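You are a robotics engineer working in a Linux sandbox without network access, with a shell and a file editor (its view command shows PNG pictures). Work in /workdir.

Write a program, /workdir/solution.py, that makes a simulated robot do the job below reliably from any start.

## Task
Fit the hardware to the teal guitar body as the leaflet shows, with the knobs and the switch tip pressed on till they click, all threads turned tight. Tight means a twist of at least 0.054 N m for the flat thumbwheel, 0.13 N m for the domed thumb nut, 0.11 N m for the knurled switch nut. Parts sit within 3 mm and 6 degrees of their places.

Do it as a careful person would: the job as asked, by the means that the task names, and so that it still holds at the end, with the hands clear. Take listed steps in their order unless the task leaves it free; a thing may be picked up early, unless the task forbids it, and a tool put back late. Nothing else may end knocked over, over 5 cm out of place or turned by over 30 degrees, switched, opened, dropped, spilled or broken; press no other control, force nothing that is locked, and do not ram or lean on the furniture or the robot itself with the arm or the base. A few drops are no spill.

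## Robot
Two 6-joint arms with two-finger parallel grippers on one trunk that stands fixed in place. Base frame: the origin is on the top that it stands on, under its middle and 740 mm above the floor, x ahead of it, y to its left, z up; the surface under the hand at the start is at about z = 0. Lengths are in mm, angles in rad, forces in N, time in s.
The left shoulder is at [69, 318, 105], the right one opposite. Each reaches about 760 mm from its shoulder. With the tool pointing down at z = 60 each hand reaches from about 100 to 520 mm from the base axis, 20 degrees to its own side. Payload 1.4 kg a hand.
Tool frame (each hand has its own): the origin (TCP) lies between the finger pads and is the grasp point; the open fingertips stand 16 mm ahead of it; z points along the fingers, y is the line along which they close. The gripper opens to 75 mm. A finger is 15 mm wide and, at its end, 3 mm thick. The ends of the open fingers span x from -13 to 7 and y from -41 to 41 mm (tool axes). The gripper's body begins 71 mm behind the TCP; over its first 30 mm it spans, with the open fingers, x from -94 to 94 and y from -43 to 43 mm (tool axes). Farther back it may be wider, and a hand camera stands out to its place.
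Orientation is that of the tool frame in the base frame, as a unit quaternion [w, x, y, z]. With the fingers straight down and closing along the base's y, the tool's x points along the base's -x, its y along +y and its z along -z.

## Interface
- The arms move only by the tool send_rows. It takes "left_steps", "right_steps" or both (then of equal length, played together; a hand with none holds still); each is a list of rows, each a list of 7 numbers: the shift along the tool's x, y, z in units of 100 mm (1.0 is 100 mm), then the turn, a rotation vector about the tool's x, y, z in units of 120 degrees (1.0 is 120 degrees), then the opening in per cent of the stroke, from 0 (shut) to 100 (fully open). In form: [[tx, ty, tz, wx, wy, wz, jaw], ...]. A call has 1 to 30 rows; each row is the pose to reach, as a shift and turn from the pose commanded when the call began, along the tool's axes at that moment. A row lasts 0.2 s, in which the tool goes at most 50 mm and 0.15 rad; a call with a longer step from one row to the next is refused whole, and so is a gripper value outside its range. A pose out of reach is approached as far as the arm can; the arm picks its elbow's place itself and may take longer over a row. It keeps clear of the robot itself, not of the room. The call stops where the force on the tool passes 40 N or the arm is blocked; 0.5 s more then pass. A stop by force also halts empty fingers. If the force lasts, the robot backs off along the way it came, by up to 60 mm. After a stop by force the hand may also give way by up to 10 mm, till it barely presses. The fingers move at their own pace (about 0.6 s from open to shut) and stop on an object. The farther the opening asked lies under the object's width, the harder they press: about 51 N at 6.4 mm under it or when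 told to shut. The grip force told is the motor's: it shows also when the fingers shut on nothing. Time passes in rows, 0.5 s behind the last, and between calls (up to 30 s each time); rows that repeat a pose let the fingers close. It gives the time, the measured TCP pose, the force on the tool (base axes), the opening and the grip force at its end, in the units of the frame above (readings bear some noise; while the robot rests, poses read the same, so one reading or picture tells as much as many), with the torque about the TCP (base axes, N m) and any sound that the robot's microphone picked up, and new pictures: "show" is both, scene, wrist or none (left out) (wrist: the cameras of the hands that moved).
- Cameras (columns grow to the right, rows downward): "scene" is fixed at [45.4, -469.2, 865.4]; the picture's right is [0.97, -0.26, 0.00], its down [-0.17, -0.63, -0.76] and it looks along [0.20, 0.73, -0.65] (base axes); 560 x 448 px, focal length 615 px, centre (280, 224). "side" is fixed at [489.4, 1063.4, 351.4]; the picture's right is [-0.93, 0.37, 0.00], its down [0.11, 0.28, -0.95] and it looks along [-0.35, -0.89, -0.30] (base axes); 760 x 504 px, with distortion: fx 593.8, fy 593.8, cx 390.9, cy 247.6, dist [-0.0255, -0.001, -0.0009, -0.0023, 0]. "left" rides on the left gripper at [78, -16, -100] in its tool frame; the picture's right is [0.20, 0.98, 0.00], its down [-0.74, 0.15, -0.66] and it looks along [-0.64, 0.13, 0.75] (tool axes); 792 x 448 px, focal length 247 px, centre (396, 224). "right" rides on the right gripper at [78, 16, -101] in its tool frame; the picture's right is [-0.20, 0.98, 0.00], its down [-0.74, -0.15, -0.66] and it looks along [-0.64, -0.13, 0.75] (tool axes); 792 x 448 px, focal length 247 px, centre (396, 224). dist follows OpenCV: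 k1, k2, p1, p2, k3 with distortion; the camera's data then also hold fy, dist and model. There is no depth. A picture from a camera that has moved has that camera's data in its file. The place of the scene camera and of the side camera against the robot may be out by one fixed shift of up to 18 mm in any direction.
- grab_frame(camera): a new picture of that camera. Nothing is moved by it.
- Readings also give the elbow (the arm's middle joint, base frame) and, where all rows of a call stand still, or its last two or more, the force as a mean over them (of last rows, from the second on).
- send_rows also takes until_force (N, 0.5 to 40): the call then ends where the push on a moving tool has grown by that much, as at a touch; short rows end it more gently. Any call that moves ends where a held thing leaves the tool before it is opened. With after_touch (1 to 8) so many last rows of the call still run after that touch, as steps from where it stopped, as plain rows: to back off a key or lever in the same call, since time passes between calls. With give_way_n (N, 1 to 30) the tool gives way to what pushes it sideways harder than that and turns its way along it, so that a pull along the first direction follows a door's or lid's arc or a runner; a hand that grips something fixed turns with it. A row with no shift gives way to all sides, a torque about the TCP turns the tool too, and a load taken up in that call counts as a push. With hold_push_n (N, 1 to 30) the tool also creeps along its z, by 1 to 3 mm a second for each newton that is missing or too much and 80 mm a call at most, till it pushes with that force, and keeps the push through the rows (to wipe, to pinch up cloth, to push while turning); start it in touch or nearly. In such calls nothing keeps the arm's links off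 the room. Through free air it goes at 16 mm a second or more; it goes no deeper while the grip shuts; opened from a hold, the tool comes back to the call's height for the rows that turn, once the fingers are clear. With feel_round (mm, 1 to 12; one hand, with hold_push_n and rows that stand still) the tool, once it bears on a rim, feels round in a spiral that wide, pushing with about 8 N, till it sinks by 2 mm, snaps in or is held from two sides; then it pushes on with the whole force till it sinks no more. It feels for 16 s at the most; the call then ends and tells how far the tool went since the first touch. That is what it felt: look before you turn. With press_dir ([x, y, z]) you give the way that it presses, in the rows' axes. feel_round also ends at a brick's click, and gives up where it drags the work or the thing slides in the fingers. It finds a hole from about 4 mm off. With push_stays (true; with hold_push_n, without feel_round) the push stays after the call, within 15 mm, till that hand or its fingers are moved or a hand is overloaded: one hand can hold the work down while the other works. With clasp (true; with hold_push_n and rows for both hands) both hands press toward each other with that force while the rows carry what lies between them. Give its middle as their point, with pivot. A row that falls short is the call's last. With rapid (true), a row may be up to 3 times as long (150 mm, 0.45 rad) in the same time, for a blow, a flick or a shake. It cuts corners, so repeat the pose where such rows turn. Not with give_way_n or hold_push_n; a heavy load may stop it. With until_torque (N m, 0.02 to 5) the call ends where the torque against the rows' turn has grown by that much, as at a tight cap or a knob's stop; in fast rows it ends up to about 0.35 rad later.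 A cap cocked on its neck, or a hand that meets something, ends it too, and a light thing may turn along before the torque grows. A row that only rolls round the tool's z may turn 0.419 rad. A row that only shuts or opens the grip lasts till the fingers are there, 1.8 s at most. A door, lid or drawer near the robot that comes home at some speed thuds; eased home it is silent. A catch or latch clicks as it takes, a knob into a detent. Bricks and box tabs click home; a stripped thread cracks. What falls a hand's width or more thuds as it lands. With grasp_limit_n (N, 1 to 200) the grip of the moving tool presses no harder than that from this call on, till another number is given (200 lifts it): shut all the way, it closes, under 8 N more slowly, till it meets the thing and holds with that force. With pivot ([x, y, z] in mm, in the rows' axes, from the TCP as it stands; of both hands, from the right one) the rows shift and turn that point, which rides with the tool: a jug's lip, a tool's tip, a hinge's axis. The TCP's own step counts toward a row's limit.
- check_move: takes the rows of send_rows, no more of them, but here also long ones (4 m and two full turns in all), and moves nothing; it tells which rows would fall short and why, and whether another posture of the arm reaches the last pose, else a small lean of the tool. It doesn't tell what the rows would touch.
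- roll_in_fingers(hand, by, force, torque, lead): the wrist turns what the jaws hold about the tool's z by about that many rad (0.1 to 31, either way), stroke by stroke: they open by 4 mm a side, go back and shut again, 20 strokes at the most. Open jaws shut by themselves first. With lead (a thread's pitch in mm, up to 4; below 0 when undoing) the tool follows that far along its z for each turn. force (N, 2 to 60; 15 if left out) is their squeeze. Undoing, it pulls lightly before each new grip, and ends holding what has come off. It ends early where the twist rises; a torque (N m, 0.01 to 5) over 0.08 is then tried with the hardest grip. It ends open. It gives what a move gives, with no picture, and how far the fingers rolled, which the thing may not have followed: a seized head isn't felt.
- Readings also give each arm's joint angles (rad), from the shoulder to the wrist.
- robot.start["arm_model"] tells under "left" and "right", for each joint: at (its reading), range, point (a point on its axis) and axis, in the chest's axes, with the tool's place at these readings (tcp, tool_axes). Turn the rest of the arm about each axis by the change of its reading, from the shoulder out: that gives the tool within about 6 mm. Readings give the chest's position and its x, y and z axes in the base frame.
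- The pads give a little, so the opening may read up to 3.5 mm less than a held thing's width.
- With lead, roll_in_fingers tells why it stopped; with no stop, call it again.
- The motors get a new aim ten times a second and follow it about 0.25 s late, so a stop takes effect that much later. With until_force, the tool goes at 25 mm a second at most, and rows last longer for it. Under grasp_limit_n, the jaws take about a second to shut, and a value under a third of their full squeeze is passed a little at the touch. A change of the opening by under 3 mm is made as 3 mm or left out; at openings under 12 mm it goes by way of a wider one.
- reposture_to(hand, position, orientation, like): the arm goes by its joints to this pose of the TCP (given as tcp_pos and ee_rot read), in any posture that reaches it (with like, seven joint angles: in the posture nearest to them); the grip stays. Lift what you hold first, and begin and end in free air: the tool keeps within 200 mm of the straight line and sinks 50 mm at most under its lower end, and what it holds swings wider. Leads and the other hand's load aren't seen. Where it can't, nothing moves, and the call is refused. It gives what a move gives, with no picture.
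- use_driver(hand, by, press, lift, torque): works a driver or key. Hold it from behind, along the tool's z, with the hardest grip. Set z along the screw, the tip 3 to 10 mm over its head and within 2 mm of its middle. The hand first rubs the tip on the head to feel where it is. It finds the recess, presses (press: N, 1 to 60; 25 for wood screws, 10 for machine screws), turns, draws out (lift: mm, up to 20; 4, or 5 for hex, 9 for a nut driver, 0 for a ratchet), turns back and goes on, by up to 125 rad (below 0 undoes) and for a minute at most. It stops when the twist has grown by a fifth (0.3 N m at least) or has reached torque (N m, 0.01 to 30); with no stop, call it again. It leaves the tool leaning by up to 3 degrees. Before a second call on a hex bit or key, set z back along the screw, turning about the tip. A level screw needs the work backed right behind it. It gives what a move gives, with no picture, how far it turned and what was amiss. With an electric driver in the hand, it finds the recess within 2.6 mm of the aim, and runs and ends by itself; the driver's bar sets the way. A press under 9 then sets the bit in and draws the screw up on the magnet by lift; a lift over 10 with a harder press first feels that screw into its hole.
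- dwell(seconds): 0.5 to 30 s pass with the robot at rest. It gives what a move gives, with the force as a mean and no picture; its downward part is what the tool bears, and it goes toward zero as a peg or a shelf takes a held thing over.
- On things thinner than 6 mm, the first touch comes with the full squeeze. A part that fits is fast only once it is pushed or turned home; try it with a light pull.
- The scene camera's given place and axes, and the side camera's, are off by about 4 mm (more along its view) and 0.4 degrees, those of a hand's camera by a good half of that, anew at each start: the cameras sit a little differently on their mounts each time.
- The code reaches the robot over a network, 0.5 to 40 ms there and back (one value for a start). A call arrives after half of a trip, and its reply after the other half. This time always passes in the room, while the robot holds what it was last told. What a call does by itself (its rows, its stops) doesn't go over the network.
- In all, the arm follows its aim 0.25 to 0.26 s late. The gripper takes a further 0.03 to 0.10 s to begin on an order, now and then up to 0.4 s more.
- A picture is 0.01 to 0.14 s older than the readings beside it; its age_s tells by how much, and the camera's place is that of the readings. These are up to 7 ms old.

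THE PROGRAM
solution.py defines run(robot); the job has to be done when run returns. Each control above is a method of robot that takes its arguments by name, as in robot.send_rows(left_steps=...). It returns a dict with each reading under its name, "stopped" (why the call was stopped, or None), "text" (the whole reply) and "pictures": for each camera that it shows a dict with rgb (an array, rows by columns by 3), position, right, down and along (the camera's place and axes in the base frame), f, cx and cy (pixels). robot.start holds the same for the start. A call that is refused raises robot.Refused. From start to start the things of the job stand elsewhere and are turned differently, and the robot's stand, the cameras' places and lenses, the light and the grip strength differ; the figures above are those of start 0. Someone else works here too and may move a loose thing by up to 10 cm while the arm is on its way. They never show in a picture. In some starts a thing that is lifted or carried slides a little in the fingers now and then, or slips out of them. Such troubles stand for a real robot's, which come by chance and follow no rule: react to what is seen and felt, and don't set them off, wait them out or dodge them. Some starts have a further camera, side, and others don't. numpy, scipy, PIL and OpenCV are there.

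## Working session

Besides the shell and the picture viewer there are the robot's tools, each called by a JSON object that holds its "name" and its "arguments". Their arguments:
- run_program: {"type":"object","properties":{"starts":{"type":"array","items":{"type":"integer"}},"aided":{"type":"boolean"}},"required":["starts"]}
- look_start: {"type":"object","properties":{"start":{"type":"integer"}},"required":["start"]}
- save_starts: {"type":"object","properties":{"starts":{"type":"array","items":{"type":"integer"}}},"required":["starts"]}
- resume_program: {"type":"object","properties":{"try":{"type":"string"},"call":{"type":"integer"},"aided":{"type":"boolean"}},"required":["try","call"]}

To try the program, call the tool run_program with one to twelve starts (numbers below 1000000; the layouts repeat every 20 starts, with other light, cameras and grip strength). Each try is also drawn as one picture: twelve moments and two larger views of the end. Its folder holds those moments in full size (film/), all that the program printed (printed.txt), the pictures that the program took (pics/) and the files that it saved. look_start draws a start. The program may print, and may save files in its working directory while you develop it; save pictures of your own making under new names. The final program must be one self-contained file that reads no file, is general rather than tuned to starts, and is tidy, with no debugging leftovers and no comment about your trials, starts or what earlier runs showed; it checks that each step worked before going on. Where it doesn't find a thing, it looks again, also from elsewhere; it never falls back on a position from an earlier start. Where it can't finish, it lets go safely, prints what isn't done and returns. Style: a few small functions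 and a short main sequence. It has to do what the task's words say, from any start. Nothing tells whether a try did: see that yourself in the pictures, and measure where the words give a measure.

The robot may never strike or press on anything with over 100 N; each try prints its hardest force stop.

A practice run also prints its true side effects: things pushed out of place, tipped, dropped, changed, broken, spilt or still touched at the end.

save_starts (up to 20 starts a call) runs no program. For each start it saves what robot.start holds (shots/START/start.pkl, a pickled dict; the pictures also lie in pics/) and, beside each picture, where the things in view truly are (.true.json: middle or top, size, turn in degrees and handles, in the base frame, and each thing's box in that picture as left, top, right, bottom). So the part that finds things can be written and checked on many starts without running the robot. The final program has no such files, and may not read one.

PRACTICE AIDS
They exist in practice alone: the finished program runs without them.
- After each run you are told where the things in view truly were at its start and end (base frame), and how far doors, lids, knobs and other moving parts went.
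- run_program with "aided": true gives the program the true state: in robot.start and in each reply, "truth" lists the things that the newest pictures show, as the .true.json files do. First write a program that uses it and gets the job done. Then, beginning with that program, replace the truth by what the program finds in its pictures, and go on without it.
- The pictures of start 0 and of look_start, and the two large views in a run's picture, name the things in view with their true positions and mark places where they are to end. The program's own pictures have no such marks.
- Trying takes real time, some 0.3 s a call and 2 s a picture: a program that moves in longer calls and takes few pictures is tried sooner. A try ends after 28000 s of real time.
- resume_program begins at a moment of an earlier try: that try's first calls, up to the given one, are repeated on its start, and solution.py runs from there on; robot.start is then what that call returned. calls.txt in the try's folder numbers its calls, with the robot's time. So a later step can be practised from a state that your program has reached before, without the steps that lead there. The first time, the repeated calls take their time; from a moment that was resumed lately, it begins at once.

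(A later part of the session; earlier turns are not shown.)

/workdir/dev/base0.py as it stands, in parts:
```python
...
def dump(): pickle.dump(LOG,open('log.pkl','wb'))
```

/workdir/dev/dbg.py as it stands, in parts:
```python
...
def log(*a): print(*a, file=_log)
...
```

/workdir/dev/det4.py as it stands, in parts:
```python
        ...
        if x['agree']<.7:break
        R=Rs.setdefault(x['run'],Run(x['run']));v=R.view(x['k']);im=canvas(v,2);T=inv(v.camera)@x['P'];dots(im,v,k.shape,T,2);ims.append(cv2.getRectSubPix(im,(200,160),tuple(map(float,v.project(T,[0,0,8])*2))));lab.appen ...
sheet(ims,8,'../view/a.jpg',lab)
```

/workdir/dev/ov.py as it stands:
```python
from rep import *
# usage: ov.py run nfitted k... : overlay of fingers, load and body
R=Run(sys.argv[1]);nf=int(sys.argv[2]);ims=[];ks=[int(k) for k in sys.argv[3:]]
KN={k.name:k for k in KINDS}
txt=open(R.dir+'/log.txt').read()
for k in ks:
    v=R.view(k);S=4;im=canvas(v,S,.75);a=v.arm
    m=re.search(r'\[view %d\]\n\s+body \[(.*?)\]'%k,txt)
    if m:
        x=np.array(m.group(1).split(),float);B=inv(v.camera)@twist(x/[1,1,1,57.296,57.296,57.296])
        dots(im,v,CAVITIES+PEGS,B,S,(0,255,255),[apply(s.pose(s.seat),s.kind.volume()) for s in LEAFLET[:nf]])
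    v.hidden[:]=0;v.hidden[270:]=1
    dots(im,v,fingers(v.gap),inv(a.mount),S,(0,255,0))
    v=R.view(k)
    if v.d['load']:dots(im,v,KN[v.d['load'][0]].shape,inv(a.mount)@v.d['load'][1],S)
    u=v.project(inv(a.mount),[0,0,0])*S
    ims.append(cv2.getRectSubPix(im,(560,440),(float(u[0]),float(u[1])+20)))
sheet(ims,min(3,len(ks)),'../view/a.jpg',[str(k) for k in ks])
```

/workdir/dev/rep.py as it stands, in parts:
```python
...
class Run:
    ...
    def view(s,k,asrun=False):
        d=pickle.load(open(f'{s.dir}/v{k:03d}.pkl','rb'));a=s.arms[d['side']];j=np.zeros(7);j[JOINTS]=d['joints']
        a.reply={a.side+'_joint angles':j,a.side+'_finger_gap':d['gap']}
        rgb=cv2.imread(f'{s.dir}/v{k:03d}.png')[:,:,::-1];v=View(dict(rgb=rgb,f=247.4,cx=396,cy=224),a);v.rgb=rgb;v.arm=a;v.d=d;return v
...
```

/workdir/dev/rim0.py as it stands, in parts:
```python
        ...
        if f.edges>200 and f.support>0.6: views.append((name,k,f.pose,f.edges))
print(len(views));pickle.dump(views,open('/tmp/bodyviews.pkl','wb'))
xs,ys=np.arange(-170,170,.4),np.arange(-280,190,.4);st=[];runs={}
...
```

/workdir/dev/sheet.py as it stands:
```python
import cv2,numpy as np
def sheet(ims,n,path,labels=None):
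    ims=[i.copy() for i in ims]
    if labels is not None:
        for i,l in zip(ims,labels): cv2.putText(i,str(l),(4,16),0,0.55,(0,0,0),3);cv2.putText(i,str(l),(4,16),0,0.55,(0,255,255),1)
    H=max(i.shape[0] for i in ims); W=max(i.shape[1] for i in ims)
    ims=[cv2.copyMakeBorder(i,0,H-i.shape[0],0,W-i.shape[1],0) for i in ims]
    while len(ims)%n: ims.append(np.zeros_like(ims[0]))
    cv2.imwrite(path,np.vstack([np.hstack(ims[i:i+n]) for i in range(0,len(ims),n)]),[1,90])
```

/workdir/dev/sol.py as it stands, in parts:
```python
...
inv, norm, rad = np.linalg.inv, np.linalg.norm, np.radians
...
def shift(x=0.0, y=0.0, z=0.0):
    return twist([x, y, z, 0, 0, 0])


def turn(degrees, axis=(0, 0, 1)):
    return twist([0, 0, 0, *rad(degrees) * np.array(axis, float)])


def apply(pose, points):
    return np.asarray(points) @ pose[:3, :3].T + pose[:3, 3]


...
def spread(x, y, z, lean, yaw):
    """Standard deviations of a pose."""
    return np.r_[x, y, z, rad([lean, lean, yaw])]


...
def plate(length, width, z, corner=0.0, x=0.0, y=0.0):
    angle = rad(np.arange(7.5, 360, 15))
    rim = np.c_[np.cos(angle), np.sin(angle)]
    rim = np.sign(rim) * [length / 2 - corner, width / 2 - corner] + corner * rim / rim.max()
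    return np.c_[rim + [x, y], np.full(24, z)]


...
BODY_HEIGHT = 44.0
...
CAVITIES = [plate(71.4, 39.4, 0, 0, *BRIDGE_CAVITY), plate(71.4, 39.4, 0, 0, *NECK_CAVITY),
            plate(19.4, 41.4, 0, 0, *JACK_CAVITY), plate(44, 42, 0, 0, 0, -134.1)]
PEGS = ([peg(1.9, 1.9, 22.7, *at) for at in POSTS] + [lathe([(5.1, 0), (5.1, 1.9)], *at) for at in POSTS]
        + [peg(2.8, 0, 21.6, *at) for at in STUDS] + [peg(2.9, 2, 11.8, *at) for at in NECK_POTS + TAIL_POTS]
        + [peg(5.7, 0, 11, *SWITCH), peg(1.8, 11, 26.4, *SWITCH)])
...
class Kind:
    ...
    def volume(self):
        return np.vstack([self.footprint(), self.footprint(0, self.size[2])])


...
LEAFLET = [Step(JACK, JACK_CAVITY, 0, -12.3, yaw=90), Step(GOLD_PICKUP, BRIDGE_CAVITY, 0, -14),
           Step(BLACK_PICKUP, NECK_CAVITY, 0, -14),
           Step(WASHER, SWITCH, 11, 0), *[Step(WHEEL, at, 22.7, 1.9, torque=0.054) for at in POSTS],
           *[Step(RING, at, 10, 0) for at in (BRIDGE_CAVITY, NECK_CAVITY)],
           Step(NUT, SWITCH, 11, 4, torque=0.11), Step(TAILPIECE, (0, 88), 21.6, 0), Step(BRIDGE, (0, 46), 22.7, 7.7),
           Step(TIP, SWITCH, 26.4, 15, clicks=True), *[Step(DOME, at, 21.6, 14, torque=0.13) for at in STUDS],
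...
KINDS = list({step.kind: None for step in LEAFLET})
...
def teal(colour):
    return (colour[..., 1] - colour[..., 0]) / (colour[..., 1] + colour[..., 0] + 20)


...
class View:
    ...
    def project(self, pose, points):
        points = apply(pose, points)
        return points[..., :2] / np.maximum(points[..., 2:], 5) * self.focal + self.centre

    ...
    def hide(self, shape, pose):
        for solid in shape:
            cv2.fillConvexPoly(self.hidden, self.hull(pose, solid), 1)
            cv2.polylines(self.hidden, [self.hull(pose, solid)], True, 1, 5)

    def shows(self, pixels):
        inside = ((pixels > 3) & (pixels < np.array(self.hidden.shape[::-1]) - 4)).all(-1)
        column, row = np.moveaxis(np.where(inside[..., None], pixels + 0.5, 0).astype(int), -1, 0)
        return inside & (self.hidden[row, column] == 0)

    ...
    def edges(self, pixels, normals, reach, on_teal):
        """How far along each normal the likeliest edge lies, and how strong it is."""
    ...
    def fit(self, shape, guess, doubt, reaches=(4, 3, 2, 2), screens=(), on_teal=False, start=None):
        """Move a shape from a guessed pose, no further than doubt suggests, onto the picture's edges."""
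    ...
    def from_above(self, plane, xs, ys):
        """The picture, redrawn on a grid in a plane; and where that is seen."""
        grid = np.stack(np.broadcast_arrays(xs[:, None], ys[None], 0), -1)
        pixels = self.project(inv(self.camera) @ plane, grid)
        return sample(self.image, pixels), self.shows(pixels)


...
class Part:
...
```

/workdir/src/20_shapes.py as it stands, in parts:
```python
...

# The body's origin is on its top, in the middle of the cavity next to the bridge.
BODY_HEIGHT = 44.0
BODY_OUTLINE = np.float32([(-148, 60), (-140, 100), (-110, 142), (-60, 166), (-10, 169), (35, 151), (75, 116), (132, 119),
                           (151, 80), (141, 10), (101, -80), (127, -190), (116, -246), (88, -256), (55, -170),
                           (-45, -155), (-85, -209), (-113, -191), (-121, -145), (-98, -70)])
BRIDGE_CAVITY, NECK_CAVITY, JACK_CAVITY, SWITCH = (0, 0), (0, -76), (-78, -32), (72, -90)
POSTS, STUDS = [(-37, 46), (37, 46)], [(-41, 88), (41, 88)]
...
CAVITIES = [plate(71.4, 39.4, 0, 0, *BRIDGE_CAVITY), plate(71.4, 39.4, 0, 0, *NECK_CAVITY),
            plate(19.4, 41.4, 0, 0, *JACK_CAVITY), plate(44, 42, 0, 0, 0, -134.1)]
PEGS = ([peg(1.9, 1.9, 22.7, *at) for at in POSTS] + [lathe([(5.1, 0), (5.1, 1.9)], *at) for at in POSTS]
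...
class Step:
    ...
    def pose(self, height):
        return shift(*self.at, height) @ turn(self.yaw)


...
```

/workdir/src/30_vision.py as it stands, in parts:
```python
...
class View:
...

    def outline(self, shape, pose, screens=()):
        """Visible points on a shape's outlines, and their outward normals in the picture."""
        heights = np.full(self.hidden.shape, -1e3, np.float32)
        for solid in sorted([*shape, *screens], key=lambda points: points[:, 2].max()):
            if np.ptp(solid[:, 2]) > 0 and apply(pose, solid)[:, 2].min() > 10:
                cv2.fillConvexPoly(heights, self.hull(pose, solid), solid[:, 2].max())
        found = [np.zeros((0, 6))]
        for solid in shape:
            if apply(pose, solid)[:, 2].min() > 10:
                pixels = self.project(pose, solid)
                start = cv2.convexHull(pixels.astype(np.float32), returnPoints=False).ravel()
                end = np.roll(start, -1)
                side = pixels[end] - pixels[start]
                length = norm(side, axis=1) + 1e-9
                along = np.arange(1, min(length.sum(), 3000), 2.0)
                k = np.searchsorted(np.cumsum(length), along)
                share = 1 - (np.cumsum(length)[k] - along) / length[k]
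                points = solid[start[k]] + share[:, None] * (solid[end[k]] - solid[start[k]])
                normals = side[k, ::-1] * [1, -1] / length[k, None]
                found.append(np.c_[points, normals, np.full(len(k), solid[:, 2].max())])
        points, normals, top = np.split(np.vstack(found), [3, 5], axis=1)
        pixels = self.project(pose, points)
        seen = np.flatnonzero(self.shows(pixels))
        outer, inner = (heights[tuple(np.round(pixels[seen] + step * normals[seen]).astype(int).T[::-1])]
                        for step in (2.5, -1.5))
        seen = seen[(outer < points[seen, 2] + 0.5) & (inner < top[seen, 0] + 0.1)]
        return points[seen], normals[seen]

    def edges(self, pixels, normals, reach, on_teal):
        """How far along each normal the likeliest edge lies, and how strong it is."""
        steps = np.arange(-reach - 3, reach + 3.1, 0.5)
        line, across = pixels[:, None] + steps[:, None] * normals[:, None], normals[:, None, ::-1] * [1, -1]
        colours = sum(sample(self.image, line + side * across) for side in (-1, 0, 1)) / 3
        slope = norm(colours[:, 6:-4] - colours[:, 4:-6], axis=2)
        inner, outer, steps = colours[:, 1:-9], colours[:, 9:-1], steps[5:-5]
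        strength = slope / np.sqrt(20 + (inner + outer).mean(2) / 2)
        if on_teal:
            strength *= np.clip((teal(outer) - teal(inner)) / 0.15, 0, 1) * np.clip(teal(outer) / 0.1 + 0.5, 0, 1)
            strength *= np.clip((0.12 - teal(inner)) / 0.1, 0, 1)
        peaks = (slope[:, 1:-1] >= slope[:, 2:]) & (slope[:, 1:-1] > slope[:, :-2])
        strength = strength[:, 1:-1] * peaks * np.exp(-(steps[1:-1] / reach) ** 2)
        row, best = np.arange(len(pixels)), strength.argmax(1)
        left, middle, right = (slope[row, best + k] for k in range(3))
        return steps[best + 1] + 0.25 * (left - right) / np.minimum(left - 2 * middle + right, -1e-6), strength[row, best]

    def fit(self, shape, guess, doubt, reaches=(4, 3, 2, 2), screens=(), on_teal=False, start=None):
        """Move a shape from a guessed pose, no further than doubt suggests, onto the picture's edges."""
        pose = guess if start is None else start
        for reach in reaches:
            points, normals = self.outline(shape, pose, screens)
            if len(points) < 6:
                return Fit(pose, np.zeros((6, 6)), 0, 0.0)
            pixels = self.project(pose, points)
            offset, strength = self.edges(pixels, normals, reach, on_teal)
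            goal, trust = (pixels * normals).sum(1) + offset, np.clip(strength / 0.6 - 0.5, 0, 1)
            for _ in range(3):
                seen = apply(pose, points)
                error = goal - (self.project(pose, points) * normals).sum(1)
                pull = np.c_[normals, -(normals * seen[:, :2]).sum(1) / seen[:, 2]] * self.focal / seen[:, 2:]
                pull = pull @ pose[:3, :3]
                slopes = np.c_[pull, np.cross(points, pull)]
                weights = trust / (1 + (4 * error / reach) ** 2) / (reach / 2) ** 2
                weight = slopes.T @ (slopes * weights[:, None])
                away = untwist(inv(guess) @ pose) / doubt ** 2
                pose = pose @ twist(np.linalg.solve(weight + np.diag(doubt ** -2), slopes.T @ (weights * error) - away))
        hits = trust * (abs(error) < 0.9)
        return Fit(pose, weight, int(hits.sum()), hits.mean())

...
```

View /workdir/view/mosaic.png

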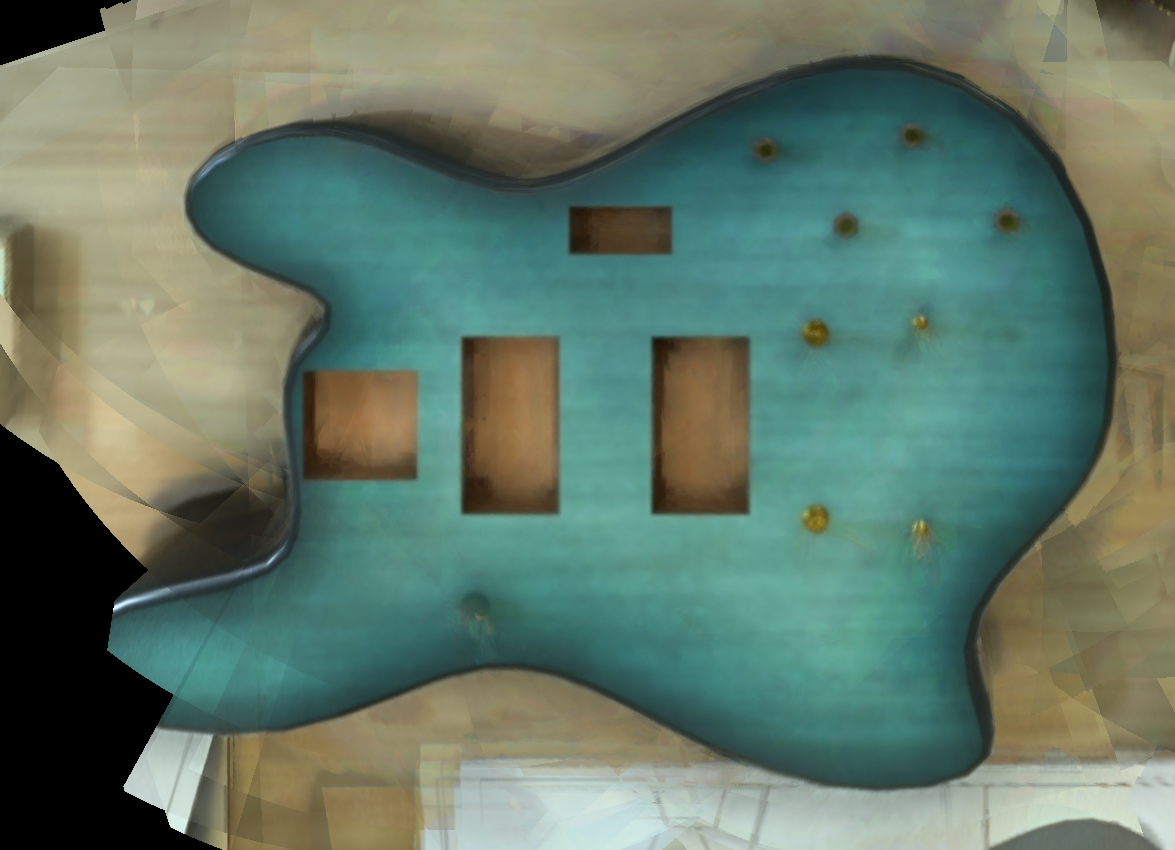

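```bash
cd /workdir/dev && cat > rim1.py <<'E'
from rep import *
from scipy import sparse
from scipy.sparse.linalg import spsolve
views=pickle.load(open('/tmp/bodyviews.pkl','rb'));runs={}
V=[]
for name,k,P,e in views[::1]:
    R=runs.setdefault(name,Run(name));v=R.view(k);del v.rgb;V.append([v,P])
    if len(V)>=120:break
xs,ys=np.arange(-170,170,1.),np.arange(-290,190,1.);acc=0;cnt=0
for v,P in V:
    c,seen=v.from_above(v.camera@P,xs,ys);acc=acc+(teal(c)>0.03)*seen;cnt=cnt+seen
m=(acc/np.maximum(cnt,1)>.45).astype(np.uint8)
c=max(cv2.findContours(m,cv2.RETR_EXTERNAL,cv2.CHAIN_APPROX_NONE)[0],key=len)[:,0]
rim=np.c_[xs[c[:,1]],ys[c[:,0]]]
from scipy.ndimage import gaussian_filter1d as gf
rim=gf(rim,4,axis=0,mode='wrap')
def resample(rim,step):
    r=np.vstack([rim,rim[:1]]);s=np.r_[0,np.cumsum(norm(np.diff(r,axis=0),axis=1))];t=np.linspace(0,s[-1],int(s[-1]/step),endpoint=False)
    return np.c_[np.interp(t,s,r[:,0]),np.interp(t,s,r[:,1])]
rim=resample(rim,3)
if cv2.contourArea(rim.astype(np.float32),True)<0:rim=rim[::-1]
def normals(rim):
    t=np.roll(rim,-1,0)-np.roll(rim,1,0);t/=norm(t,axis=1)[:,None];return t,np.c_[t[:,1],-t[:,0]]
CAV=CAVITIES[:3]+[plate(44,45.2,0,0,0,-135.7)]
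for o in V:
    v,P=o;o[1]=v.fit(CAV+PEGS,P,spread(15,15,15,5,5),(3,2,2),on_teal=True).pose
r,z0=4.,-4.;rim=rim-2*normals(rim)[1]
for it,reach in enumerate((6,4,3,2,2,2)):
    t,n=normals(rim);N=len(rim);rows=[];D=[]
    for v,P in V:
        cam=inv(P)[:3,3];p=np.c_[rim,np.full(N,z0)];d=p-cam;a=np.arctan2((d[:,:2]*n).sum(1),-d[:,2])
        m=np.c_[n*np.cos(a)[:,None],np.sin(a)];q=p+r*m
        u=v.project(P,q);tan=v.project(P,q+np.c_[t,0*a]*.1)-u;nn=tan[:,::-1]*[1,-1];nn/=norm(nn,axis=1)[:,None]
        g=(v.project(P,q+.1*m)-u)/.1;sg=np.sign((g*nn).sum(1));nn*=sg[:,None];gain=(g*nn).sum(1)
        ok=v.shows(u)&(a>0.05)&(apply(P,q)[:,2]>30)
        if ok.sum()<3:continue
        off,st=v.edges(u[ok],-nn[ok],reach,True)
        D.append(np.c_[np.flatnonzero(ok),a[ok],-off/gain[ok],gain[ok],st])
    D=np.vstack(D);i=D[:,0].astype(int);a,e,gain,st=D[:,1:].T
    A=sparse.hstack([sparse.coo_matrix((np.cos(a),(np.arange(len(i)),i)),(len(i),N)),np.c_[np.ones(len(i)),np.sin(a)]]).tocsr()
    L=sparse.csr_matrix(np.c_[np.roll(np.eye(N),1,1)-2*np.eye(N)+np.roll(np.eye(N),-1,1),np.zeros((N,2))]);x=np.zeros(N+2)
    for _ in range(4):
        w=np.clip(st/.6-.5,0,1)*gain**2/(1+(4*(e-A@x)*gain/reach)**2)
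        x=spsolve((A.T@sparse.diags(w)@A+1*L.T@L+.02*sparse.eye(N+2)).tocsc(),A.T@(w*e))
    res=(e-A@x)*gain;good=st>.9
    rim=rim+x[:N,None]*n;r+=x[N];z0+=x[N+1];rim=resample(rim,3) if it<5 else rim
    print(reach,N,len(i),'good %.2f'%good.mean(),'r %.2f z0 %.2f'%(r,z0),'mad %.2f px'%np.median(abs(res[good])),'hits %.2f'%(abs(res[good])<.9).mean())
for lo in np.arange(0,1.4,.2):s=good&(a>lo)&(a<lo+.2);print('%.1f'%lo,s.sum(),'%.2f %.2f'%(np.median(res[s]),np.median(abs(res[s]))),end=' | ')
pickle.dump((rim,r,z0,np.bincount(i,w,N),[P for v,P in V]),open('/tmp/rim.pkl','wb'))
for tol in(.15,.25,.35):print(len(cv2.approxPolyDP(rim.astype(np.float32),tol,True)))
E
time python3 rim1.py 2>&1 | tail -12
```

```text
6 485 24242 good 0.90 r -4.13 z0 3.30 mad 0.46 px hits 0.71
4 496 25110 good 0.87 r -7.05 z0 5.07 mad 0.40 px hits 0.76
3 501 25507 good 0.85 r -8.47 z0 5.87 mad 0.36 px hits 0.79
2 504 25716 good 0.81 r -9.60 z0 6.52 mad 0.31 px hits 0.83
2 505 25837 good 0.80 r -10.56 z0 7.05 mad 0.30 px hits 0.84
2 505 25923 good 0.79 r -11.28 z0 7.42 mad 0.29 px hits 0.85
0.0 934 0.14 0.45 | 0.2 1564 -0.23 0.71 | 0.4 2612 0.16 0.75 | 0.6 4930 0.14 0.34 | 0.8 7369 -0.06 0.19 | 1.0 2988 0.00 0.19 | 1.2 113 0.69 0.69 | 200
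147
123
real	0m7.897s
user	0m7.254s
sys	0m0.902s
```

```bash
cd /workdir/dev && python3 - <<'E'
s=open('rim1.py').read()
a=s.replace("r,z0=4.,-4.;rim=rim-2*normals(rim)[1]","r,z0=4.,-4.;rim=rim-1*normals(rim)[1]").replace("off,st=v.edges(u[ok],-nn[ok],reach,True)","off,st=v.edges(u[ok],-nn[ok],reach,False)").replace("(6,4,3,2,2,2)","(6,5,4,3,2,2)")
open('rim1.py','w').write(a)
b=s.replace("r,z0=4.,-4.;rim=rim-2*normals(rim)[1]","r,z0=0.,0.").replace("(a>0.05)","(a<0.2)").replace("np.arange(0,1.4,.2)","np.arange(-1.2,.4,.2)").replace('/tmp/rim.pkl','/tmp/rimb.pkl')
open('rim2.py','w').write(b)
E
python3 rim1.py 2>&1 | tail -7; python3 rim2.py 2>&1 | tail -7
```

```text
4 495 24661 good 1.00 r 4.58 z0 -4.85 mad 0.21 px hits 0.90
3 495 24643 good 0.99 r 4.83 z0 -5.04 mad 0.20 px hits 0.91
2 494 24594 good 0.98 r 5.04 z0 -5.20 mad 0.19 px hits 0.94
2 493 24526 good 0.98 r 5.09 z0 -5.24 mad 0.19 px hits 0.94
0.0 2000 0.01 0.22 | 0.2 3251 -0.04 0.23 | 0.4 4426 -0.02 0.20 | 0.6 5964 0.03 0.18 | 0.8 6918 0.00 0.18 | 1.0 1461 -0.06 0.18 | 1.2 52 0.01 0.12 | 170
129
117
3 490 12453 good 0.65 r 0.57 z0 -0.06 mad 0.20 px hits 0.85
2 491 12456 good 0.63 r 0.43 z0 -0.08 mad 0.18 px hits 0.89
2 491 12432 good 0.63 r 0.36 z0 -0.10 mad 0.17 px hits 0.90
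2 491 12416 good 0.63 r 0.33 z0 -0.11 mad 0.17 px hits 0.90
-1.2 18 -0.09 0.09 | -1.0 442 -0.01 0.21 | -0.8 1207 -0.01 0.14 | -0.6 1411 0.01 0.20 | -0.4 1321 0.01 0.17 | -0.2 1554 0.01 0.19 | -0.0 1896 0.01 0.16 | 0.2 0 nan nan | 161
133
113
```

```bash
cd /workdir/dev && cat > rim3.py <<'E'
from rep import *
from scipy.optimize import least_squares
rim,r,z0,w,_=pickle.load(open('/tmp/rim.pkl','rb'));rb,r2,z2,w2,_=pickle.load(open('/tmp/rimb.pkl','rb'))
def dist(poly,P):
    a=poly;b=np.roll(poly,-1,0);d=b-a;t=np.clip(((P[:,None]-a)*d).sum(2)/(d*d).sum(1),0,1);e=P[:,None]-a-t[...,None]*d
    k=norm(e,axis=2).argmin(1);i=np.arange(len(P));return norm(e[i,k],axis=1)*np.sign(np.cross(e[i,k],d[k]))
d=dist(rb,rim);print('to teal boundary',np.percentile(d[w>20],[5,25,50,75,95]),(w<10).sum())
# use the teal boundary where the silhouette is not seen
k=norm(rim[:,None]-rb,axis=2).argmin(1);t=np.roll(rim,-1,0)-np.roll(rim,1,0);t/=norm(t,axis=1)[:,None];n=np.c_[t[:,1],-t[:,0]]
bad=(w<10);rim=rim-(bad*(d-np.median(d[w>20])))[:,None]*n;W=np.where(bad,np.clip(w2[k]/30,.05,1),1)
poly=cv2.approxPolyDP(rim.astype(np.float32),.3,True)[:,0].astype(float)
def refine(poly):
    return least_squares(lambda x:np.r_[W*dist(x.reshape(-1,2),rim),.02*(x-poly.ravel())],poly.ravel(),max_nfev=6).x.reshape(-1,2)
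while len(poly)>72:
    c=[(np.square(W*dist(np.delete(poly,j,0),rim))).sum() for j in range(len(poly))];poly=np.delete(poly,np.argmin(c),0)
    if len(poly)%8==0:poly=refine(poly);e=dist(poly,rim)[~bad];print(len(poly),'%.3f %.2f'%(e.std(),abs(e).max()))
poly=np.round(poly,1);print(', '.join('(%g, %g)'%tuple(p) for p in poly));pickle.dump(poly,open('/tmp/poly.pkl','wb'))
E
time python3 rim3.py 2>&1 | grep -v Warn | tail -12
```

```text
  k=norm(e,axis=2).argmin(1);i=np.arange(len(P));return norm(e[i,k],axis=1)*np.sign(np.cross(e[i,k],d[k]))
to teal boundary [-2.56 -0.12  0.49  0.7   1.13] 50
128 0.038 0.19
120 0.038 0.19
112 0.042 0.23
104 0.048 0.30
96 0.050 0.30
88 0.074 0.53
80 0.097 0.53
72 0.162 1.14
(-80.1, 152.9), (-104.6, 140), (-122.4, 123.7), (-134.8, 104.2), (-141.7, 82.2), (-142.9, 59.2), (-138.5, 36.4), (-129.2, 12.5), (-113, -19.1), (-109, -20.6), (-94.9, -47.9), (-90.5, -65.6), (-90.9, -81), (-112.2, -129.9), (-117, -156), (-113.5, -157), (-111.3, -172.8), (-100.8, -197), (-95.5, -201.9), (-87.2, -203.8), (-78.6, -200.4), (-72.3, -193.9), (-66, -182.5), (-55.1, -155.1), (-47.2, -146.5), (-39.1, -148), (-22.5, -160.6), (-11.9, -163.6), (16.5, -161.7), (-24.8, -155.3), (-25.2, -117), (-23.3, -112), (-16.9, -110), (19.6, -111.4), (27.8, -117.1), (21.8, -121.6), (21.8, -155.6), (25.4, -160.1), (45.7, -160.6), (54.6, -166.3), (60.2, -175.7), (58.5, -180), (61.6, -187.5), (71, -227.6), (77.2, -242.3), (91.6, -250.4), (102.5, -247.9), (112.5, -234.6), (119, -215), (121.7, -191), (120.2, -167.5), (114.6, -144.5), (99.2, -103.2), (95, -85.9), (94.8, -71.5), (97.7, -57.1), (103.7, -41), (128.5, 7.2), (137.3, 29.5), (142.7, 51.4), (144.3, 71.8), (142.8, 91.1), (138.5, 105.3), (131.3, 113.4), (92.8, 105.2), (76.2, 108.2), (61.7, 116.8), (25.3, 150), (12.1, 157.5), (-0.3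, 161.4), (-24.5, 163.6), (-52.6, 160.7)
real	0m48.798s
user	0m52.754s
sys	0m0.080s
```

```bash
cd /workdir/dev && python3 - <<'E'
s=open('rim1.py').read()
s=s.replace("c=max(cv2.findC","m[170-30:170+30,290-162:290-100]=1\nc=max(cv2.findC").replace("len(V)>=120","len(V)>=190")
a=s.index("r,z0=4.")
s=s[:a]+'''r,z0,rb=5.,-5.,.8;rim=rim-1*normals(rim)[1]
for it,reach in enumerate((6,5,4,3,2,2)):
    t,n=normals(rim);N=len(rim);D=[]
    for v,P in V:
        cam=inv(P)[:3,3];p=np.c_[rim,np.full(N,z0)];d=p-cam;a=np.arctan2((d[:,:2]*n).sum(1),-d[:,2]);far=a>0.05
        m=np.c_[n*np.cos(a)[:,None],np.sin(a)];q=np.where(far[:,None],p+r*m,np.c_[rim+rb*n,0*a])
        u=v.project(P,q);tan=v.project(P,q+np.c_[t,0*a]*.1)-u;nn=tan[:,::-1]*[1,-1];nn/=norm(nn,axis=1)[:,None]
        g=(v.project(P,q+.1*m)-u)/.1;sg=np.sign((g*nn).sum(1));nn*=sg[:,None];gain=(g*nn).sum(1)
        for side in (True,False):
            ok=v.shows(u)&(far==side)&(apply(P,q)[:,2]>30)
            if ok.sum()<3:continue
            off,st=v.edges(u[ok],-nn[ok],reach,not side)
            D.append(np.c_[np.flatnonzero(ok),a[ok],-off/gain[ok],gain[ok],st,far[ok]])
    D=np.vstack(D);i=D[:,0].astype(int);a,e,gain,st,far=D[:,1:].T
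    A=sparse.hstack([sparse.coo_matrix((np.cos(a),(np.arange(len(i)),i)),(len(i),N)),np.c_[far,far*np.sin(a),(1-far)*np.cos(a)]]).tocsr()
    L=sparse.csr_matrix(np.c_[np.roll(np.eye(N),1,1)-2*np.eye(N)+np.roll(np.eye(N),-1,1),np.zeros((N,3))]);x=np.zeros(N+3)
    for _ in range(4):
        w=np.clip(st/.6-.5,0,1)*gain**2/(1+(4*(e-A@x)*gain/reach)**2)
        x=spsolve((A.T@sparse.diags(w)@A+(30 if it<3 else 2)*L.T@L+.02*sparse.eye(N+3)).tocsc(),A.T@(w*e))
    res=(e-A@x)*gain;good=st>.9
    rim=rim+x[:N,None]*n;r+=x[N];z0+=x[N+1];rb+=x[N+2];rim=resample(rim,3) if it<5 else rim
    print(reach,N,len(i),'good %.2f'%good.mean(),'r %.2f z0 %.2f rb %.2f'%(r,z0,rb),'mad %.2f px'%np.median(abs(res[good])),'hits %.2f'%(abs(res[good])<.9).mean())
W=np.clip(np.bincount(i,w,N)/30,.1,1);print((W<1).sum())
from scipy.optimize import least_squares
def dist(poly,P):
    a=poly;b=np.roll(poly,-1,0);d=b-a;t=np.clip(((P[:,None]-a)*d).sum(2)/(d*d).sum(1),0,1);e=P[:,None]-a-t[...,None]*d
    k=norm(e,axis=2).argmin(1);i=np.arange(len(P));return norm(e[i,k],axis=1)*np.sign(e[i,k,0]*d[k,1]-e[i,k,1]*d[k,0])
poly=cv2.approxPolyDP(rim.astype(np.float32),.3,True)[:,0].astype(float)
def refine(poly):
    return least_squares(lambda x:np.r_[W*dist(x.reshape(-1,2),rim),.02*(x-poly.ravel())],poly.ravel(),max_nfev=6).x.reshape(-1,2)
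while len(poly)>64:
    c=[(np.square(W*dist(np.delete(poly,j,0),rim))).sum() for j in range(len(poly))];poly=np.delete(poly,np.argmin(c),0)
    if len(poly)%8==0:poly=refine(poly);e=dist(poly,rim);print(len(poly),'%.3f %.2f'%(e.std(),abs(e).max()));pickle.dump(np.round(poly,1),open(f'/tmp/poly{len(poly)}.pkl','wb'))
print(', '.join('(%g, %g)'%tuple(p) for p in pickle.load(open('/tmp/poly72.pkl','rb'))))
'''
open('rim4.py','w').write(s)
E
time python3 rim4.py 2>&1 | tail -12
```

```text
5 436 48357 good 0.89 r 4.88 z0 -5.16 rb -0.35 mad 0.22 px hits 0.88
4 436 48341 good 0.89 r 4.95 z0 -5.22 rb -0.35 mad 0.21 px hits 0.89
3 436 48346 good 0.88 r 5.00 z0 -5.25 rb -0.37 mad 0.20 px hits 0.92
2 436 48326 good 0.87 r 5.00 z0 -5.25 rb -0.42 mad 0.19 px hits 0.94
2 437 48450 good 0.87 r 5.02 z0 -5.27 rb -0.41 mad 0.18 px hits 0.95
3
96 0.034 0.14
88 0.037 0.15
80 0.042 0.22
72 0.058 0.34
64 0.112 1.39
(-80.2, 153.1), (-104.7, 140.2), (-122.5, 123.8), (-134.9, 104.3), (-141.8, 82.3), (-143, 59.6), (-138.5, 36.4), (-128.9, 11.4), (-98.9, -45.7), (-97.6, -44.4), (-97.5, -50.3), (-95.2, -56.5), (-93, -68.3), (-93.6, -81.4), (-98.2, -96.6), (-112, -129.9), (-116.1, -149.2), (-115.6, -165.1), (-111.4, -181.2), (-104.6, -193.7), (-95.2, -202.1), (-88.1, -203.8), (-79.3, -201.1), (-72, -193.7), (-65.9, -182.4), (-55.4, -156), (-49.7, -148.9), (-45.1, -146.6), (-37.5, -148.9), (-24.6, -160), (-13.7, -163.3), (-1.9, -163.4), (27.8, -159.9), (44.8, -161.2), (49.2, -162.4), (56.3, -174.2), (61.2, -187.7), (70.6, -227.5), (75.7, -239), (86.3, -248.2), (93.1, -250.3), (100.7, -248.7), (104.6, -245.4), (112.8, -234.5), (119.2, -214.9), (121.9, -190.8), (120.3, -167.5), (114.8, -144.4), (99.6, -104), (95.2, -86.4), (95, -71.2), (97.9, -56.8), (104.1, -40.6), (128.7, 7.4), (137.4, 29.7), (142.8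, 51.2), (144.5, 71.9), (143, 91.4), (138.6, 105.5), (132.8, 111.9), (126.7, 113.2), (101.8, 107), (90.1, 105.7), (76.6, 108.3), (63.3, 116), (52.1, 125.5), (32.9, 143.8), (22.4, 152), (11.9, 157.7), (-0.5, 161.6), (-24.5, 163.7), (-52.3, 160.9)
real	0m32.878s
user	0m34.041s
sys	0m1.650s
```

```bash
cd /workdir && cp -r src src_v4 && python3 - <<'E'
import pickle,textwrap,numpy as np
poly=[tuple(p) for p in pickle.load(open('/tmp/poly72.pkl','rb'))]
i=poly.index((-98.9,-45.7));poly[i:i+3]=[(-98.7,-46.1)]
txt=textwrap.fill(' '.join('(%g,_%g),'%p for p in poly)[:-1],116,initial_indent='    ',subsequent_indent='    ').replace('_',' ')
p='src/20_shapes.py';s=open(p).read()
a=s.index('BODY_OUTLINE =');b=s.index('BRIDGE_CAVITY, NECK')
s=s[:a]+'BODY_OUTLINE = np.float32([\n'+txt+'])\n'+s[b:]
s=s.replace("BODY_HEIGHT = 44.0\n","BODY_HEIGHT, BODY_ROUNDING = 44.0, 5.0\n").replace("cavity next to the bridge.\n","cavity next to the bridge.\n# Its edge is rounded off beyond the outline of the flat top.\n")
s=s.replace("plate(44, 42, 0, 0, 0, -134.1)","plate(44, 45.2, 0, 0, 0, -135.7)")
open(p,'w').write(s)
p='src/30_vision.py';s=open(p).read()
s=s.replace('''    def outline(self, shape, pose, screens=()):
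        """Visible points on a shape's outlines, and their outward normals in the picture."""
''','''    def rim(self, pose):
        """Points at which the sight passes over the body's far edge, and their outward normals in the picture."""
        sides = np.roll(BODY_OUTLINE, -1, 0) - BODY_OUTLINE
        k, share = np.array([(k, at / length) for k, length in enumerate(norm(sides, axis=1))
                             for at in np.arange(1.5, length, 3)]).T
        along = np.c_[sides, 0 * sides[:, 0]][k.astype(int)]
        centres = np.c_[BODY_OUTLINE[k.astype(int)], 0 * k - BODY_ROUNDING - 0.25] + share[:, None] * along
        outward = np.cross(along, inv(pose)[:3, 3] - centres)
        outward /= norm(outward, axis=1)[:, None]
        points, normals = centres + BODY_ROUNDING * outward, outward @ pose[:2, :3].T
        far = (outward[:, 2] > 0.05) & (apply(pose, points)[:, 2] > 30)
        return np.c_[points, normals / norm(normals, axis=1)[:, None], 0 * k][far]

    def outline(self, shape, pose, screens=(), of_body=False):
        """Visible points on a shape's outlines, and their outward normals in the picture."""
''')
s=s.replace("found = [np.zeros((0, 6))]","found = [self.rim(pose) if of_body else np.zeros((0, 6))]")
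s=s.replace('''        if on_teal:
            strength *= np.clip((teal(outer) - teal(inner)) / 0.15, 0, 1) * np.clip(teal(outer) / 0.1 + 0.5, 0, 1)
            strength *= np.clip((0.12 - teal(inner)) / 0.1, 0, 1)
''','''        inner, outer = teal(inner[on_teal]), teal(outer[on_teal])
        strength[on_teal] *= np.clip([(outer - inner) / 0.15, outer / 0.1 + 0.5, (0.12 - inner) / 0.1], 0, 1).prod(0)
''')
s=s.replace("screens=(), on_teal=False, start=None)","screens=(), of_body=False, start=None)")
s=s.replace("points, normals = self.outline(shape, pose, screens)\n            if len(points) < 6","points, normals = self.outline(shape, pose, screens, of_body)\n            if len(points) < 6")
s=s.replace("self.edges(pixels, normals, reach, on_teal)","self.edges(pixels, normals, reach, of_body & (points[:, 2] >= 0))")
open(p,'w').write(s)
p='src/50_body.py';s=open(p).read()
s=s.replace("on_teal=True","of_body=True")
open(p,'w').write(s)
E
cd dev && python3 build.py && cat > feat.py <<'E'
from rep import *
views=pickle.load(open('/tmp/bodyviews.pkl','rb'));runs={};out={}
names=['cavB','cavN','cavJ','pocket','post0','post1','col0','col1','stud0','stud1','pot0','pot1','pot2','pot3','switch','lever']
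sup=[]
for name,k,P,e in views:
    R=runs.setdefault(name,Run(name));v=R.view(k)
    f=v.fit(CAVITIES+PEGS,P,spread(15,15,15,5,5),(3,2,2),of_body=True);sup.append((f.edges,f.support))
    rim=v.rim;v.rim=lambda pose:np.zeros((0,6))
    for n,sh in zip(names,CAVITIES+PEGS):
        if norm(apply(f.pose,sh.mean(0)))>210:continue
        g=v.fit([sh],f.pose,spread(2,2,.001,.001,.001),(2,2,2),[s for s in PEGS if s is not sh],True)
        if g.edges>8:out.setdefault(n,[]).append(np.r_[(inv(f.pose)@g.pose)[:2,3],g.support])
print(np.percentile(sup,[5,50,95],axis=0))
for n in names:
    o=np.array(out.get(n,[[0,0,0]]));print(n,len(o),np.median(o,0),1.5*np.median(abs(o-np.median(o,0)),0))
E
time python3 feat.py
```

```text
[[351.4    0.81]
 [634.     0.88]
 [812.05   0.94]]
cavB 3 [ 0.06 -0.02  0.98] [0.04 0.02 0.  ]
cavN 30 [-0.01 -0.02  1.  ] [0.02 0.02 0.01]
cavJ 56 [ 0.01 -0.    0.99] [0.03 0.04 0.02]
pocket 31 [ 0.   -0.04  0.89] [0.04 0.06 0.15]
post0 63 [-0.08 -0.08  0.55] [0.28 0.2  0.07]
post1 20 [-0.08 -0.02  0.55] [0.19 0.23 0.07]
col0 45 [ 0.09 -0.01  1.  ] [0.21 0.15 0.  ]
col1 15 [-0.05 -0.15  1.  ] [0.11 0.18 0.  ]
stud0 66 [0.   0.01 0.94] [0.1  0.14 0.09]
stud1 22 [0.02 0.02 0.85] [0.12 0.14 0.12]
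pot0 50 [-0.08 -0.13  0.49] [0.13 0.28 0.06]
pot1 41 [-0.06  0.02  0.51] [0.1  0.19 0.05]
pot2 33 [-0.1   0.07  0.54] [0.09 0.11 0.06]
pot3 25 [-0.04  0.1   0.52] [0.12 0.16 0.04]
switch 3 [ 0.61 -0.1   0.3 ] [0.44 0.23 0.  ]
lever 3 [0.15 0.15 0.5 ] [0.11 0.08 0.07]
real	0m11.592s
user	0m11.415s
sys	0m0.248s
```

```bash
cd /workdir/dev && cat > refit.py <<'E'
from rep import *
KN={k.name:k for k in KINDS}
def refit(name,only='AT'):
    R=Run(name);L=open(R.dir+'/log.txt').read().split('\n');idx=0;out=[];sup=[]
    for i,l in enumerate(L):
        if l.startswith('CHECKPOINT'):idx=int(l.split()[2])
        m=re.match(r'\s+body \[(.*?)\] edges',l)
        if not m or '[view' not in L[i-1]:continue
        k=int(re.search(r'\d+',L[i-1]).group());nxt=L[i+1].split()
        x=np.array(m.group(1).split(),float);v=R.view(k);ld=v.d['load'];step=LEAFLET[idx]
        if ld:v.hide([KN[ld[0]].volume()],inv(v.arm.mount)@ld[1])
        fitted=[Part(s.kind,s.pose(s.seat)) for s in LEAFLET[:idx+(not ld)]]
        screens=[apply(p.pose,p.kind.volume()) for p in fitted]
        guess=shift(*x[:2],BODY_HEIGHT)@turn(x[5])
        f=v.fit(CAVITIES+PEGS,inv(v.camera)@guess,spread(3,3,2,1,1),(8,6,4,3,2,2),screens,True);sup.append((idx,f.edges,f.support))
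        if ld and nxt and nxt[0] in('AT','pull'):
            o=(inv(f.pose@step.pose(0))@inv(v.arm.mount)@ld[1])[:3,3];h=apply(inv(ld[1])@v.arm.mount@f.pose@step.pose(0),[0,0,o[2]])
            out.append((idx,k,nxt[0],o,step.entry,f.edges,f.support,h))
    return out,np.array(sup)
if __name__=='__main__':
  for name in sys.argv[1:]:
    out,sup=refit(name)
    for idx,k,t,o,e,ed,su,h in out:
        if idx!=3 or k>135 or '43' in name:print(idx,k,t,'%.1f %.1f dz %.1f'%(o[0],o[1],o[2]-e),'hand %.1f %.1f'%tuple(-h[:2]),'HIT' if o[2]<e-1.5 else '',sep=' ',end=' | ')
    print();print([(int(i),int(sup[sup[:,0]==i,1].min()),round(sup[sup[:,0]==i,2].min(),2)) for i in np.unique(sup[:,0])])
E
time python3 refit.py 025_start43 025_start47 | sed 's/np.float64//g'
```

```text
0 32 AT 1.0 0.4 dz -8.6 hand -1.0 -0.4 HIT | 1 40 AT 0.5 0.5 dz -7.5 hand -0.5 -0.5 HIT | 2 51 AT -0.0 0.6 dz -6.1 hand 0.0 -0.6 HIT | 3 62 AT 0.9 0.2 dz -5.3 hand -0.6 -0.6 HIT | 4 70 AT -0.7 -0.1 dz -6.1 hand 0.5 -0.5 HIT | 5 84 AT -0.1 1.2 dz -6.4 hand 1.1 0.2 HIT | 6 98 AT -0.7 -0.2 dz -5.7 hand 0.7 0.2 HIT | 7 109 AT 0.3 0.4 dz -5.5 hand 0.3 0.4 HIT | 8 120 AT -0.4 0.7 dz -0.8 hand 0.7 0.3  | 8 122 pull 0.1 0.2 dz -1.2 hand 0.0 0.3  | 9 144 AT -0.6 0.3 dz -9.1 hand 0.6 -0.3 HIT | 10 152 AT -0.0 0.6 dz -8.1 hand 0.0 -0.6 HIT | 11 163 AT 0.4 1.5 dz 0.9 hand 0.5 -1.4  | 11 166 AT -0.0 -0.1 dz -3.7 hand -0.1 0.1 HIT | 12 178 AT -2.2 0.9 dz 0.9 hand -2.2 0.9  | 12 180 pull -0.0 -0.1 dz -1.9 hand 0.1 0.1 HIT | 13 202 AT 3.9 -0.2 dz 0.5 hand 3.9 -0.1  | 13 204 pull 1.4 -1.0 dz 5.8 hand 0.1 1.7  | 13 207 AT 2.3 0.8 dz 0.3 hand 2.3 0.8  | 13 209 pull 1.0 1.8 dz 5.0 hand -2.1 -0.0  | 13 212 AT -2.1 0.6 dz 0.1 hand -2.1 0.6  | 13 214 pull -2.5 2.1 dz 7.3 hand -0.6 -3.2  | 13 217 AT 1.8 -0.1 dz -1.6 hand 1.8 -0.1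 HIT | 13 219 pull -1.9 -1.7 dz -2.4 hand 2.4 -0.8 HIT | 14 250 AT 0.3 -1.5 dz 0.8 hand -1.2 -1.1  | 14 253 AT -0.1 0.7 dz -7.8 hand 0.5 0.5 HIT | 16 273 AT -1.9 -2.8 dz 0.5 hand -2.5 -2.3  | 16 276 AT -1.2 -1.4 dz 0.4 hand -1.5 -1.1  | 16 279 AT -2.6 -1.4 dz 0.5 hand -2.8 -0.8  | 16 282 AT -1.9 -1.7 dz 0.6 hand -2.2 -1.2  | 16 285 AT -2.0 -1.1 dz 0.4 hand -2.2 -0.7  | 16 288 AT -0.4 0.1 dz -7.0 hand -0.4 0.2 HIT | 17 296 AT -1.9 -0.2 dz 0.5 hand -1.8 0.6  | 17 299 AT -0.5 -1.7 dz 1.0 hand -1.1 -1.4  | 17 302 AT -1.8 0.2 dz 0.7 hand -1.5 0.9  | 17 305 AT -1.3 1.2 dz -0.1 hand -0.7 1.7  | 17 308 AT -0.2 0.5 dz -7.4 hand 0.1 0.5 HIT | 
[(0, 453, (0.79)), (1, 677, (0.85)), (2, 461, (0.78)), (3, 208, (0.79)), (4, 320, (0.74)), (5, 264, (0.78)), (6, 403, (0.79)), (7, 326, (0.73)), (8, 234, (0.78)), (9, 184, (0.71)), (10, 348, (0.81)), (11, 215, (0.78)), (12, 169, (0.61)), (13, 125, (0.56)), (14, 81, (0.83)), (16, 106, (0.88)), (17, 76, (0.85))]
0 36 AT -0.6 0.5 dz 0.5 hand -0.6 0.5  | 0 39 AT 0.5 -0.4 dz 0.2 hand 0.5 -0.4  | 0 42 AT -0.3 -1.5 dz 0.8 hand -0.3 -1.5  | 0 45 AT 1.1 0.1 dz 0.3 hand 1.1 0.1  | 0 48 AT -1.1 -0.2 dz -9.3 hand -1.1 -0.2 HIT | 1 59 AT 0.4 -0.7 dz -7.5 hand 0.4 -0.7 HIT | 2 67 AT -1.6 -0.2 dz -3.0 hand -1.6 -0.2 HIT | 3 137 AT 0.1 -3.0 dz -0.3 hand -2.9 0.8  | 3 140 AT -0.6 -3.2 dz 0.0 hand -2.9 1.6  | 3 143 AT -0.2 -0.1 dz -6.0 hand -0.1 0.2 HIT | 4 151 AT -0.8 -0.6 dz -9.4 hand 0.9 0.4 HIT | 5 169 AT -0.7 0.3 dz -8.1 hand 0.7 0.3 HIT | 6 186 AT 0.7 -0.4 dz -5.3 hand 0.7 -0.4 HIT | 7 197 AT -1.2 -1.3 dz -5.0 hand -1.2 -1.3 HIT | 8 208 AT 1.0 0.5 dz -1.4 hand 1.1 0.1  | 8 210 pull -0.2 -0.9 dz -1.1 hand 0.9 -0.1  | 10 263 AT -0.8 0.9 dz -6.8 hand 0.8 -0.9 HIT | 11 271 AT 0.1 0.3 dz -2.7 hand 0.2 -0.2 HIT | 12 282 AT 0.5 0.9 dz -1.4 hand 1.0 0.0  | 12 284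 pull 0.6 -0.8 dz -1.8 hand 1.0 0.1 HIT | 16 669 AT -0.4 -2.0 dz 0.1 hand 1.2 1.6  | 16 672 AT 1.2 -0.8 dz -0.1 hand -0.8 1.2  | 16 675 AT 0.3 -0.3 dz -5.7 hand -0.2 0.4 HIT | 
[(0, 569, (0.83)), (1, 544, (0.87)), (2, 452, (0.78)), (3, 233, (0.75)), (4, 230, (0.62)), (5, 169, (0.72)), (6, 335, (0.84)), (7, 293, (0.72)), (8, 147, (0.81)), (10, 273, (0.85)), (11, 243, (0.83)), (12, 5, (0.03)), (14, 56, (0.14)), (16, 53, (0.2)), (17, 100, (0.58))]
real	0m26.377s
user	0m26.080s
sys	0m0.232s
```

```bash
cd /workdir/dev && sed -i 's/S=4;im/S=4;im/; s/(560,440)/(400,330)/; s/min(3,len/min(4,len/' ov.py && python3 ov.py 025_start43 12 198 202 204 207 209 212 214 217; sed -n '594,604p' /tmp/a.txt | cut -c1-120; grep -E "body \[" /tmp/b.txt | awk 'NR%9==0' | cut -c1-50 | tr '\n' ';'
```

```text
 arm left 0
v196 spot [182.73 525.65 2.63 0. -0. -0.06] score 0.84 moved [ 2.18 -1.55] 0
 #822 t=939.0 rows l n=5 push3 z=19.4 Fz=3.2 gap=31.9 
v197 part [183.05 525.51 3.39 0. 0. 83.01] like 0.72
 landed True [-0.72 0.11]
v198 held [ 0.72 0. -0.06] [ 0.99 0.02 -0.06 0.13 -0.28 0. ] like 0.88 sup 1.00
CHECKPOINT 826 13 domed nut held
 ease 0.15971858390847138 0
v199 body [350.39 52.18 43.09 0.34 -0.05 -2.24] edges 140 sup 0.74
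v200 body [351.25 51.81 43.03 0.45 -0.05 -3.19] edges 101 sup 0.70
v201 body [351.86 52.27 42.82 0.31 -0.11 -3.29] edges 104 sup 0.73
v40 body [ 349.12 -133.9 44.78 0.08 -0.01 0.02] ed;v49 body [ 348.93 -134.64 44.96 -0.01 0.01 0. ] ed;v67 body [ 350.44 -133.58 43.6 -0.15 0.04 -0.22] e;v82 body [ 350.37 -136.83 45.03 0.11 -0.44 -0.25] ;v91 body [ 349.91 -136.73 44.7 0.06 -0.37 -0.23] e;v103 body [ 349.5 -136.6 43.83 -0.09 -0. -0.19] ed;v112 body [ 350.83 -137.94 43.75 -0.05 -0.01 -0.44;v121 body [ 349.69 -136.46 44.03 -0.11 -0. -0.23] ;v133 body [ 349.75 -136.69 44.16 -0.05 -0.03 -0.31;v142 body [ 349.7 -136.67 43.96 -0.08 0.01 -0.3 ] ;v154 body [ 348.96 -134.46 44.73 0.31 -0.1 -0.4 ] ;v169 body [ 347.95 -132.23 44.71 -0.15 -0.72 0.14];v184 body [ 348.57 -133.82 44.62 0.32 -0.03 -0.11];v205 body [ 349.14 -132.38 44.32 0.13 0.01 -0.01] ;v214 body [ 347.9 -133.44 43.98 -0.39 0.01 0.23] e;v260 body [ 348.24 -135.11 45.14 0.02 0.02 -0.31] ;v272 body [ 348.31 -133.89 43.97 -0.29 -0.08 0.21];v287 body [ 348.03 -134.28 44.65 -0. -0.26 0.36] e;v296 body [ 347.59 -134.32 44.56 -0.13 -0.12 0.55];v305 body [ 344.21 -136.08 43.57 -0.17 -0.15 1.2 ];v561 body [302.83 -15.79 44.83 -0.14 0.07 2.8 ] ed;v673 body [ 338.71 -141.03 44.83 -0.31 -0.09 1.5 ];v691 body [ 336.8 -139.47 42.38 -0.62 0.47 1.89] e;v709 body [ 336.35 -139.58 42.65 -0.63 0.49 1.81] ;
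```

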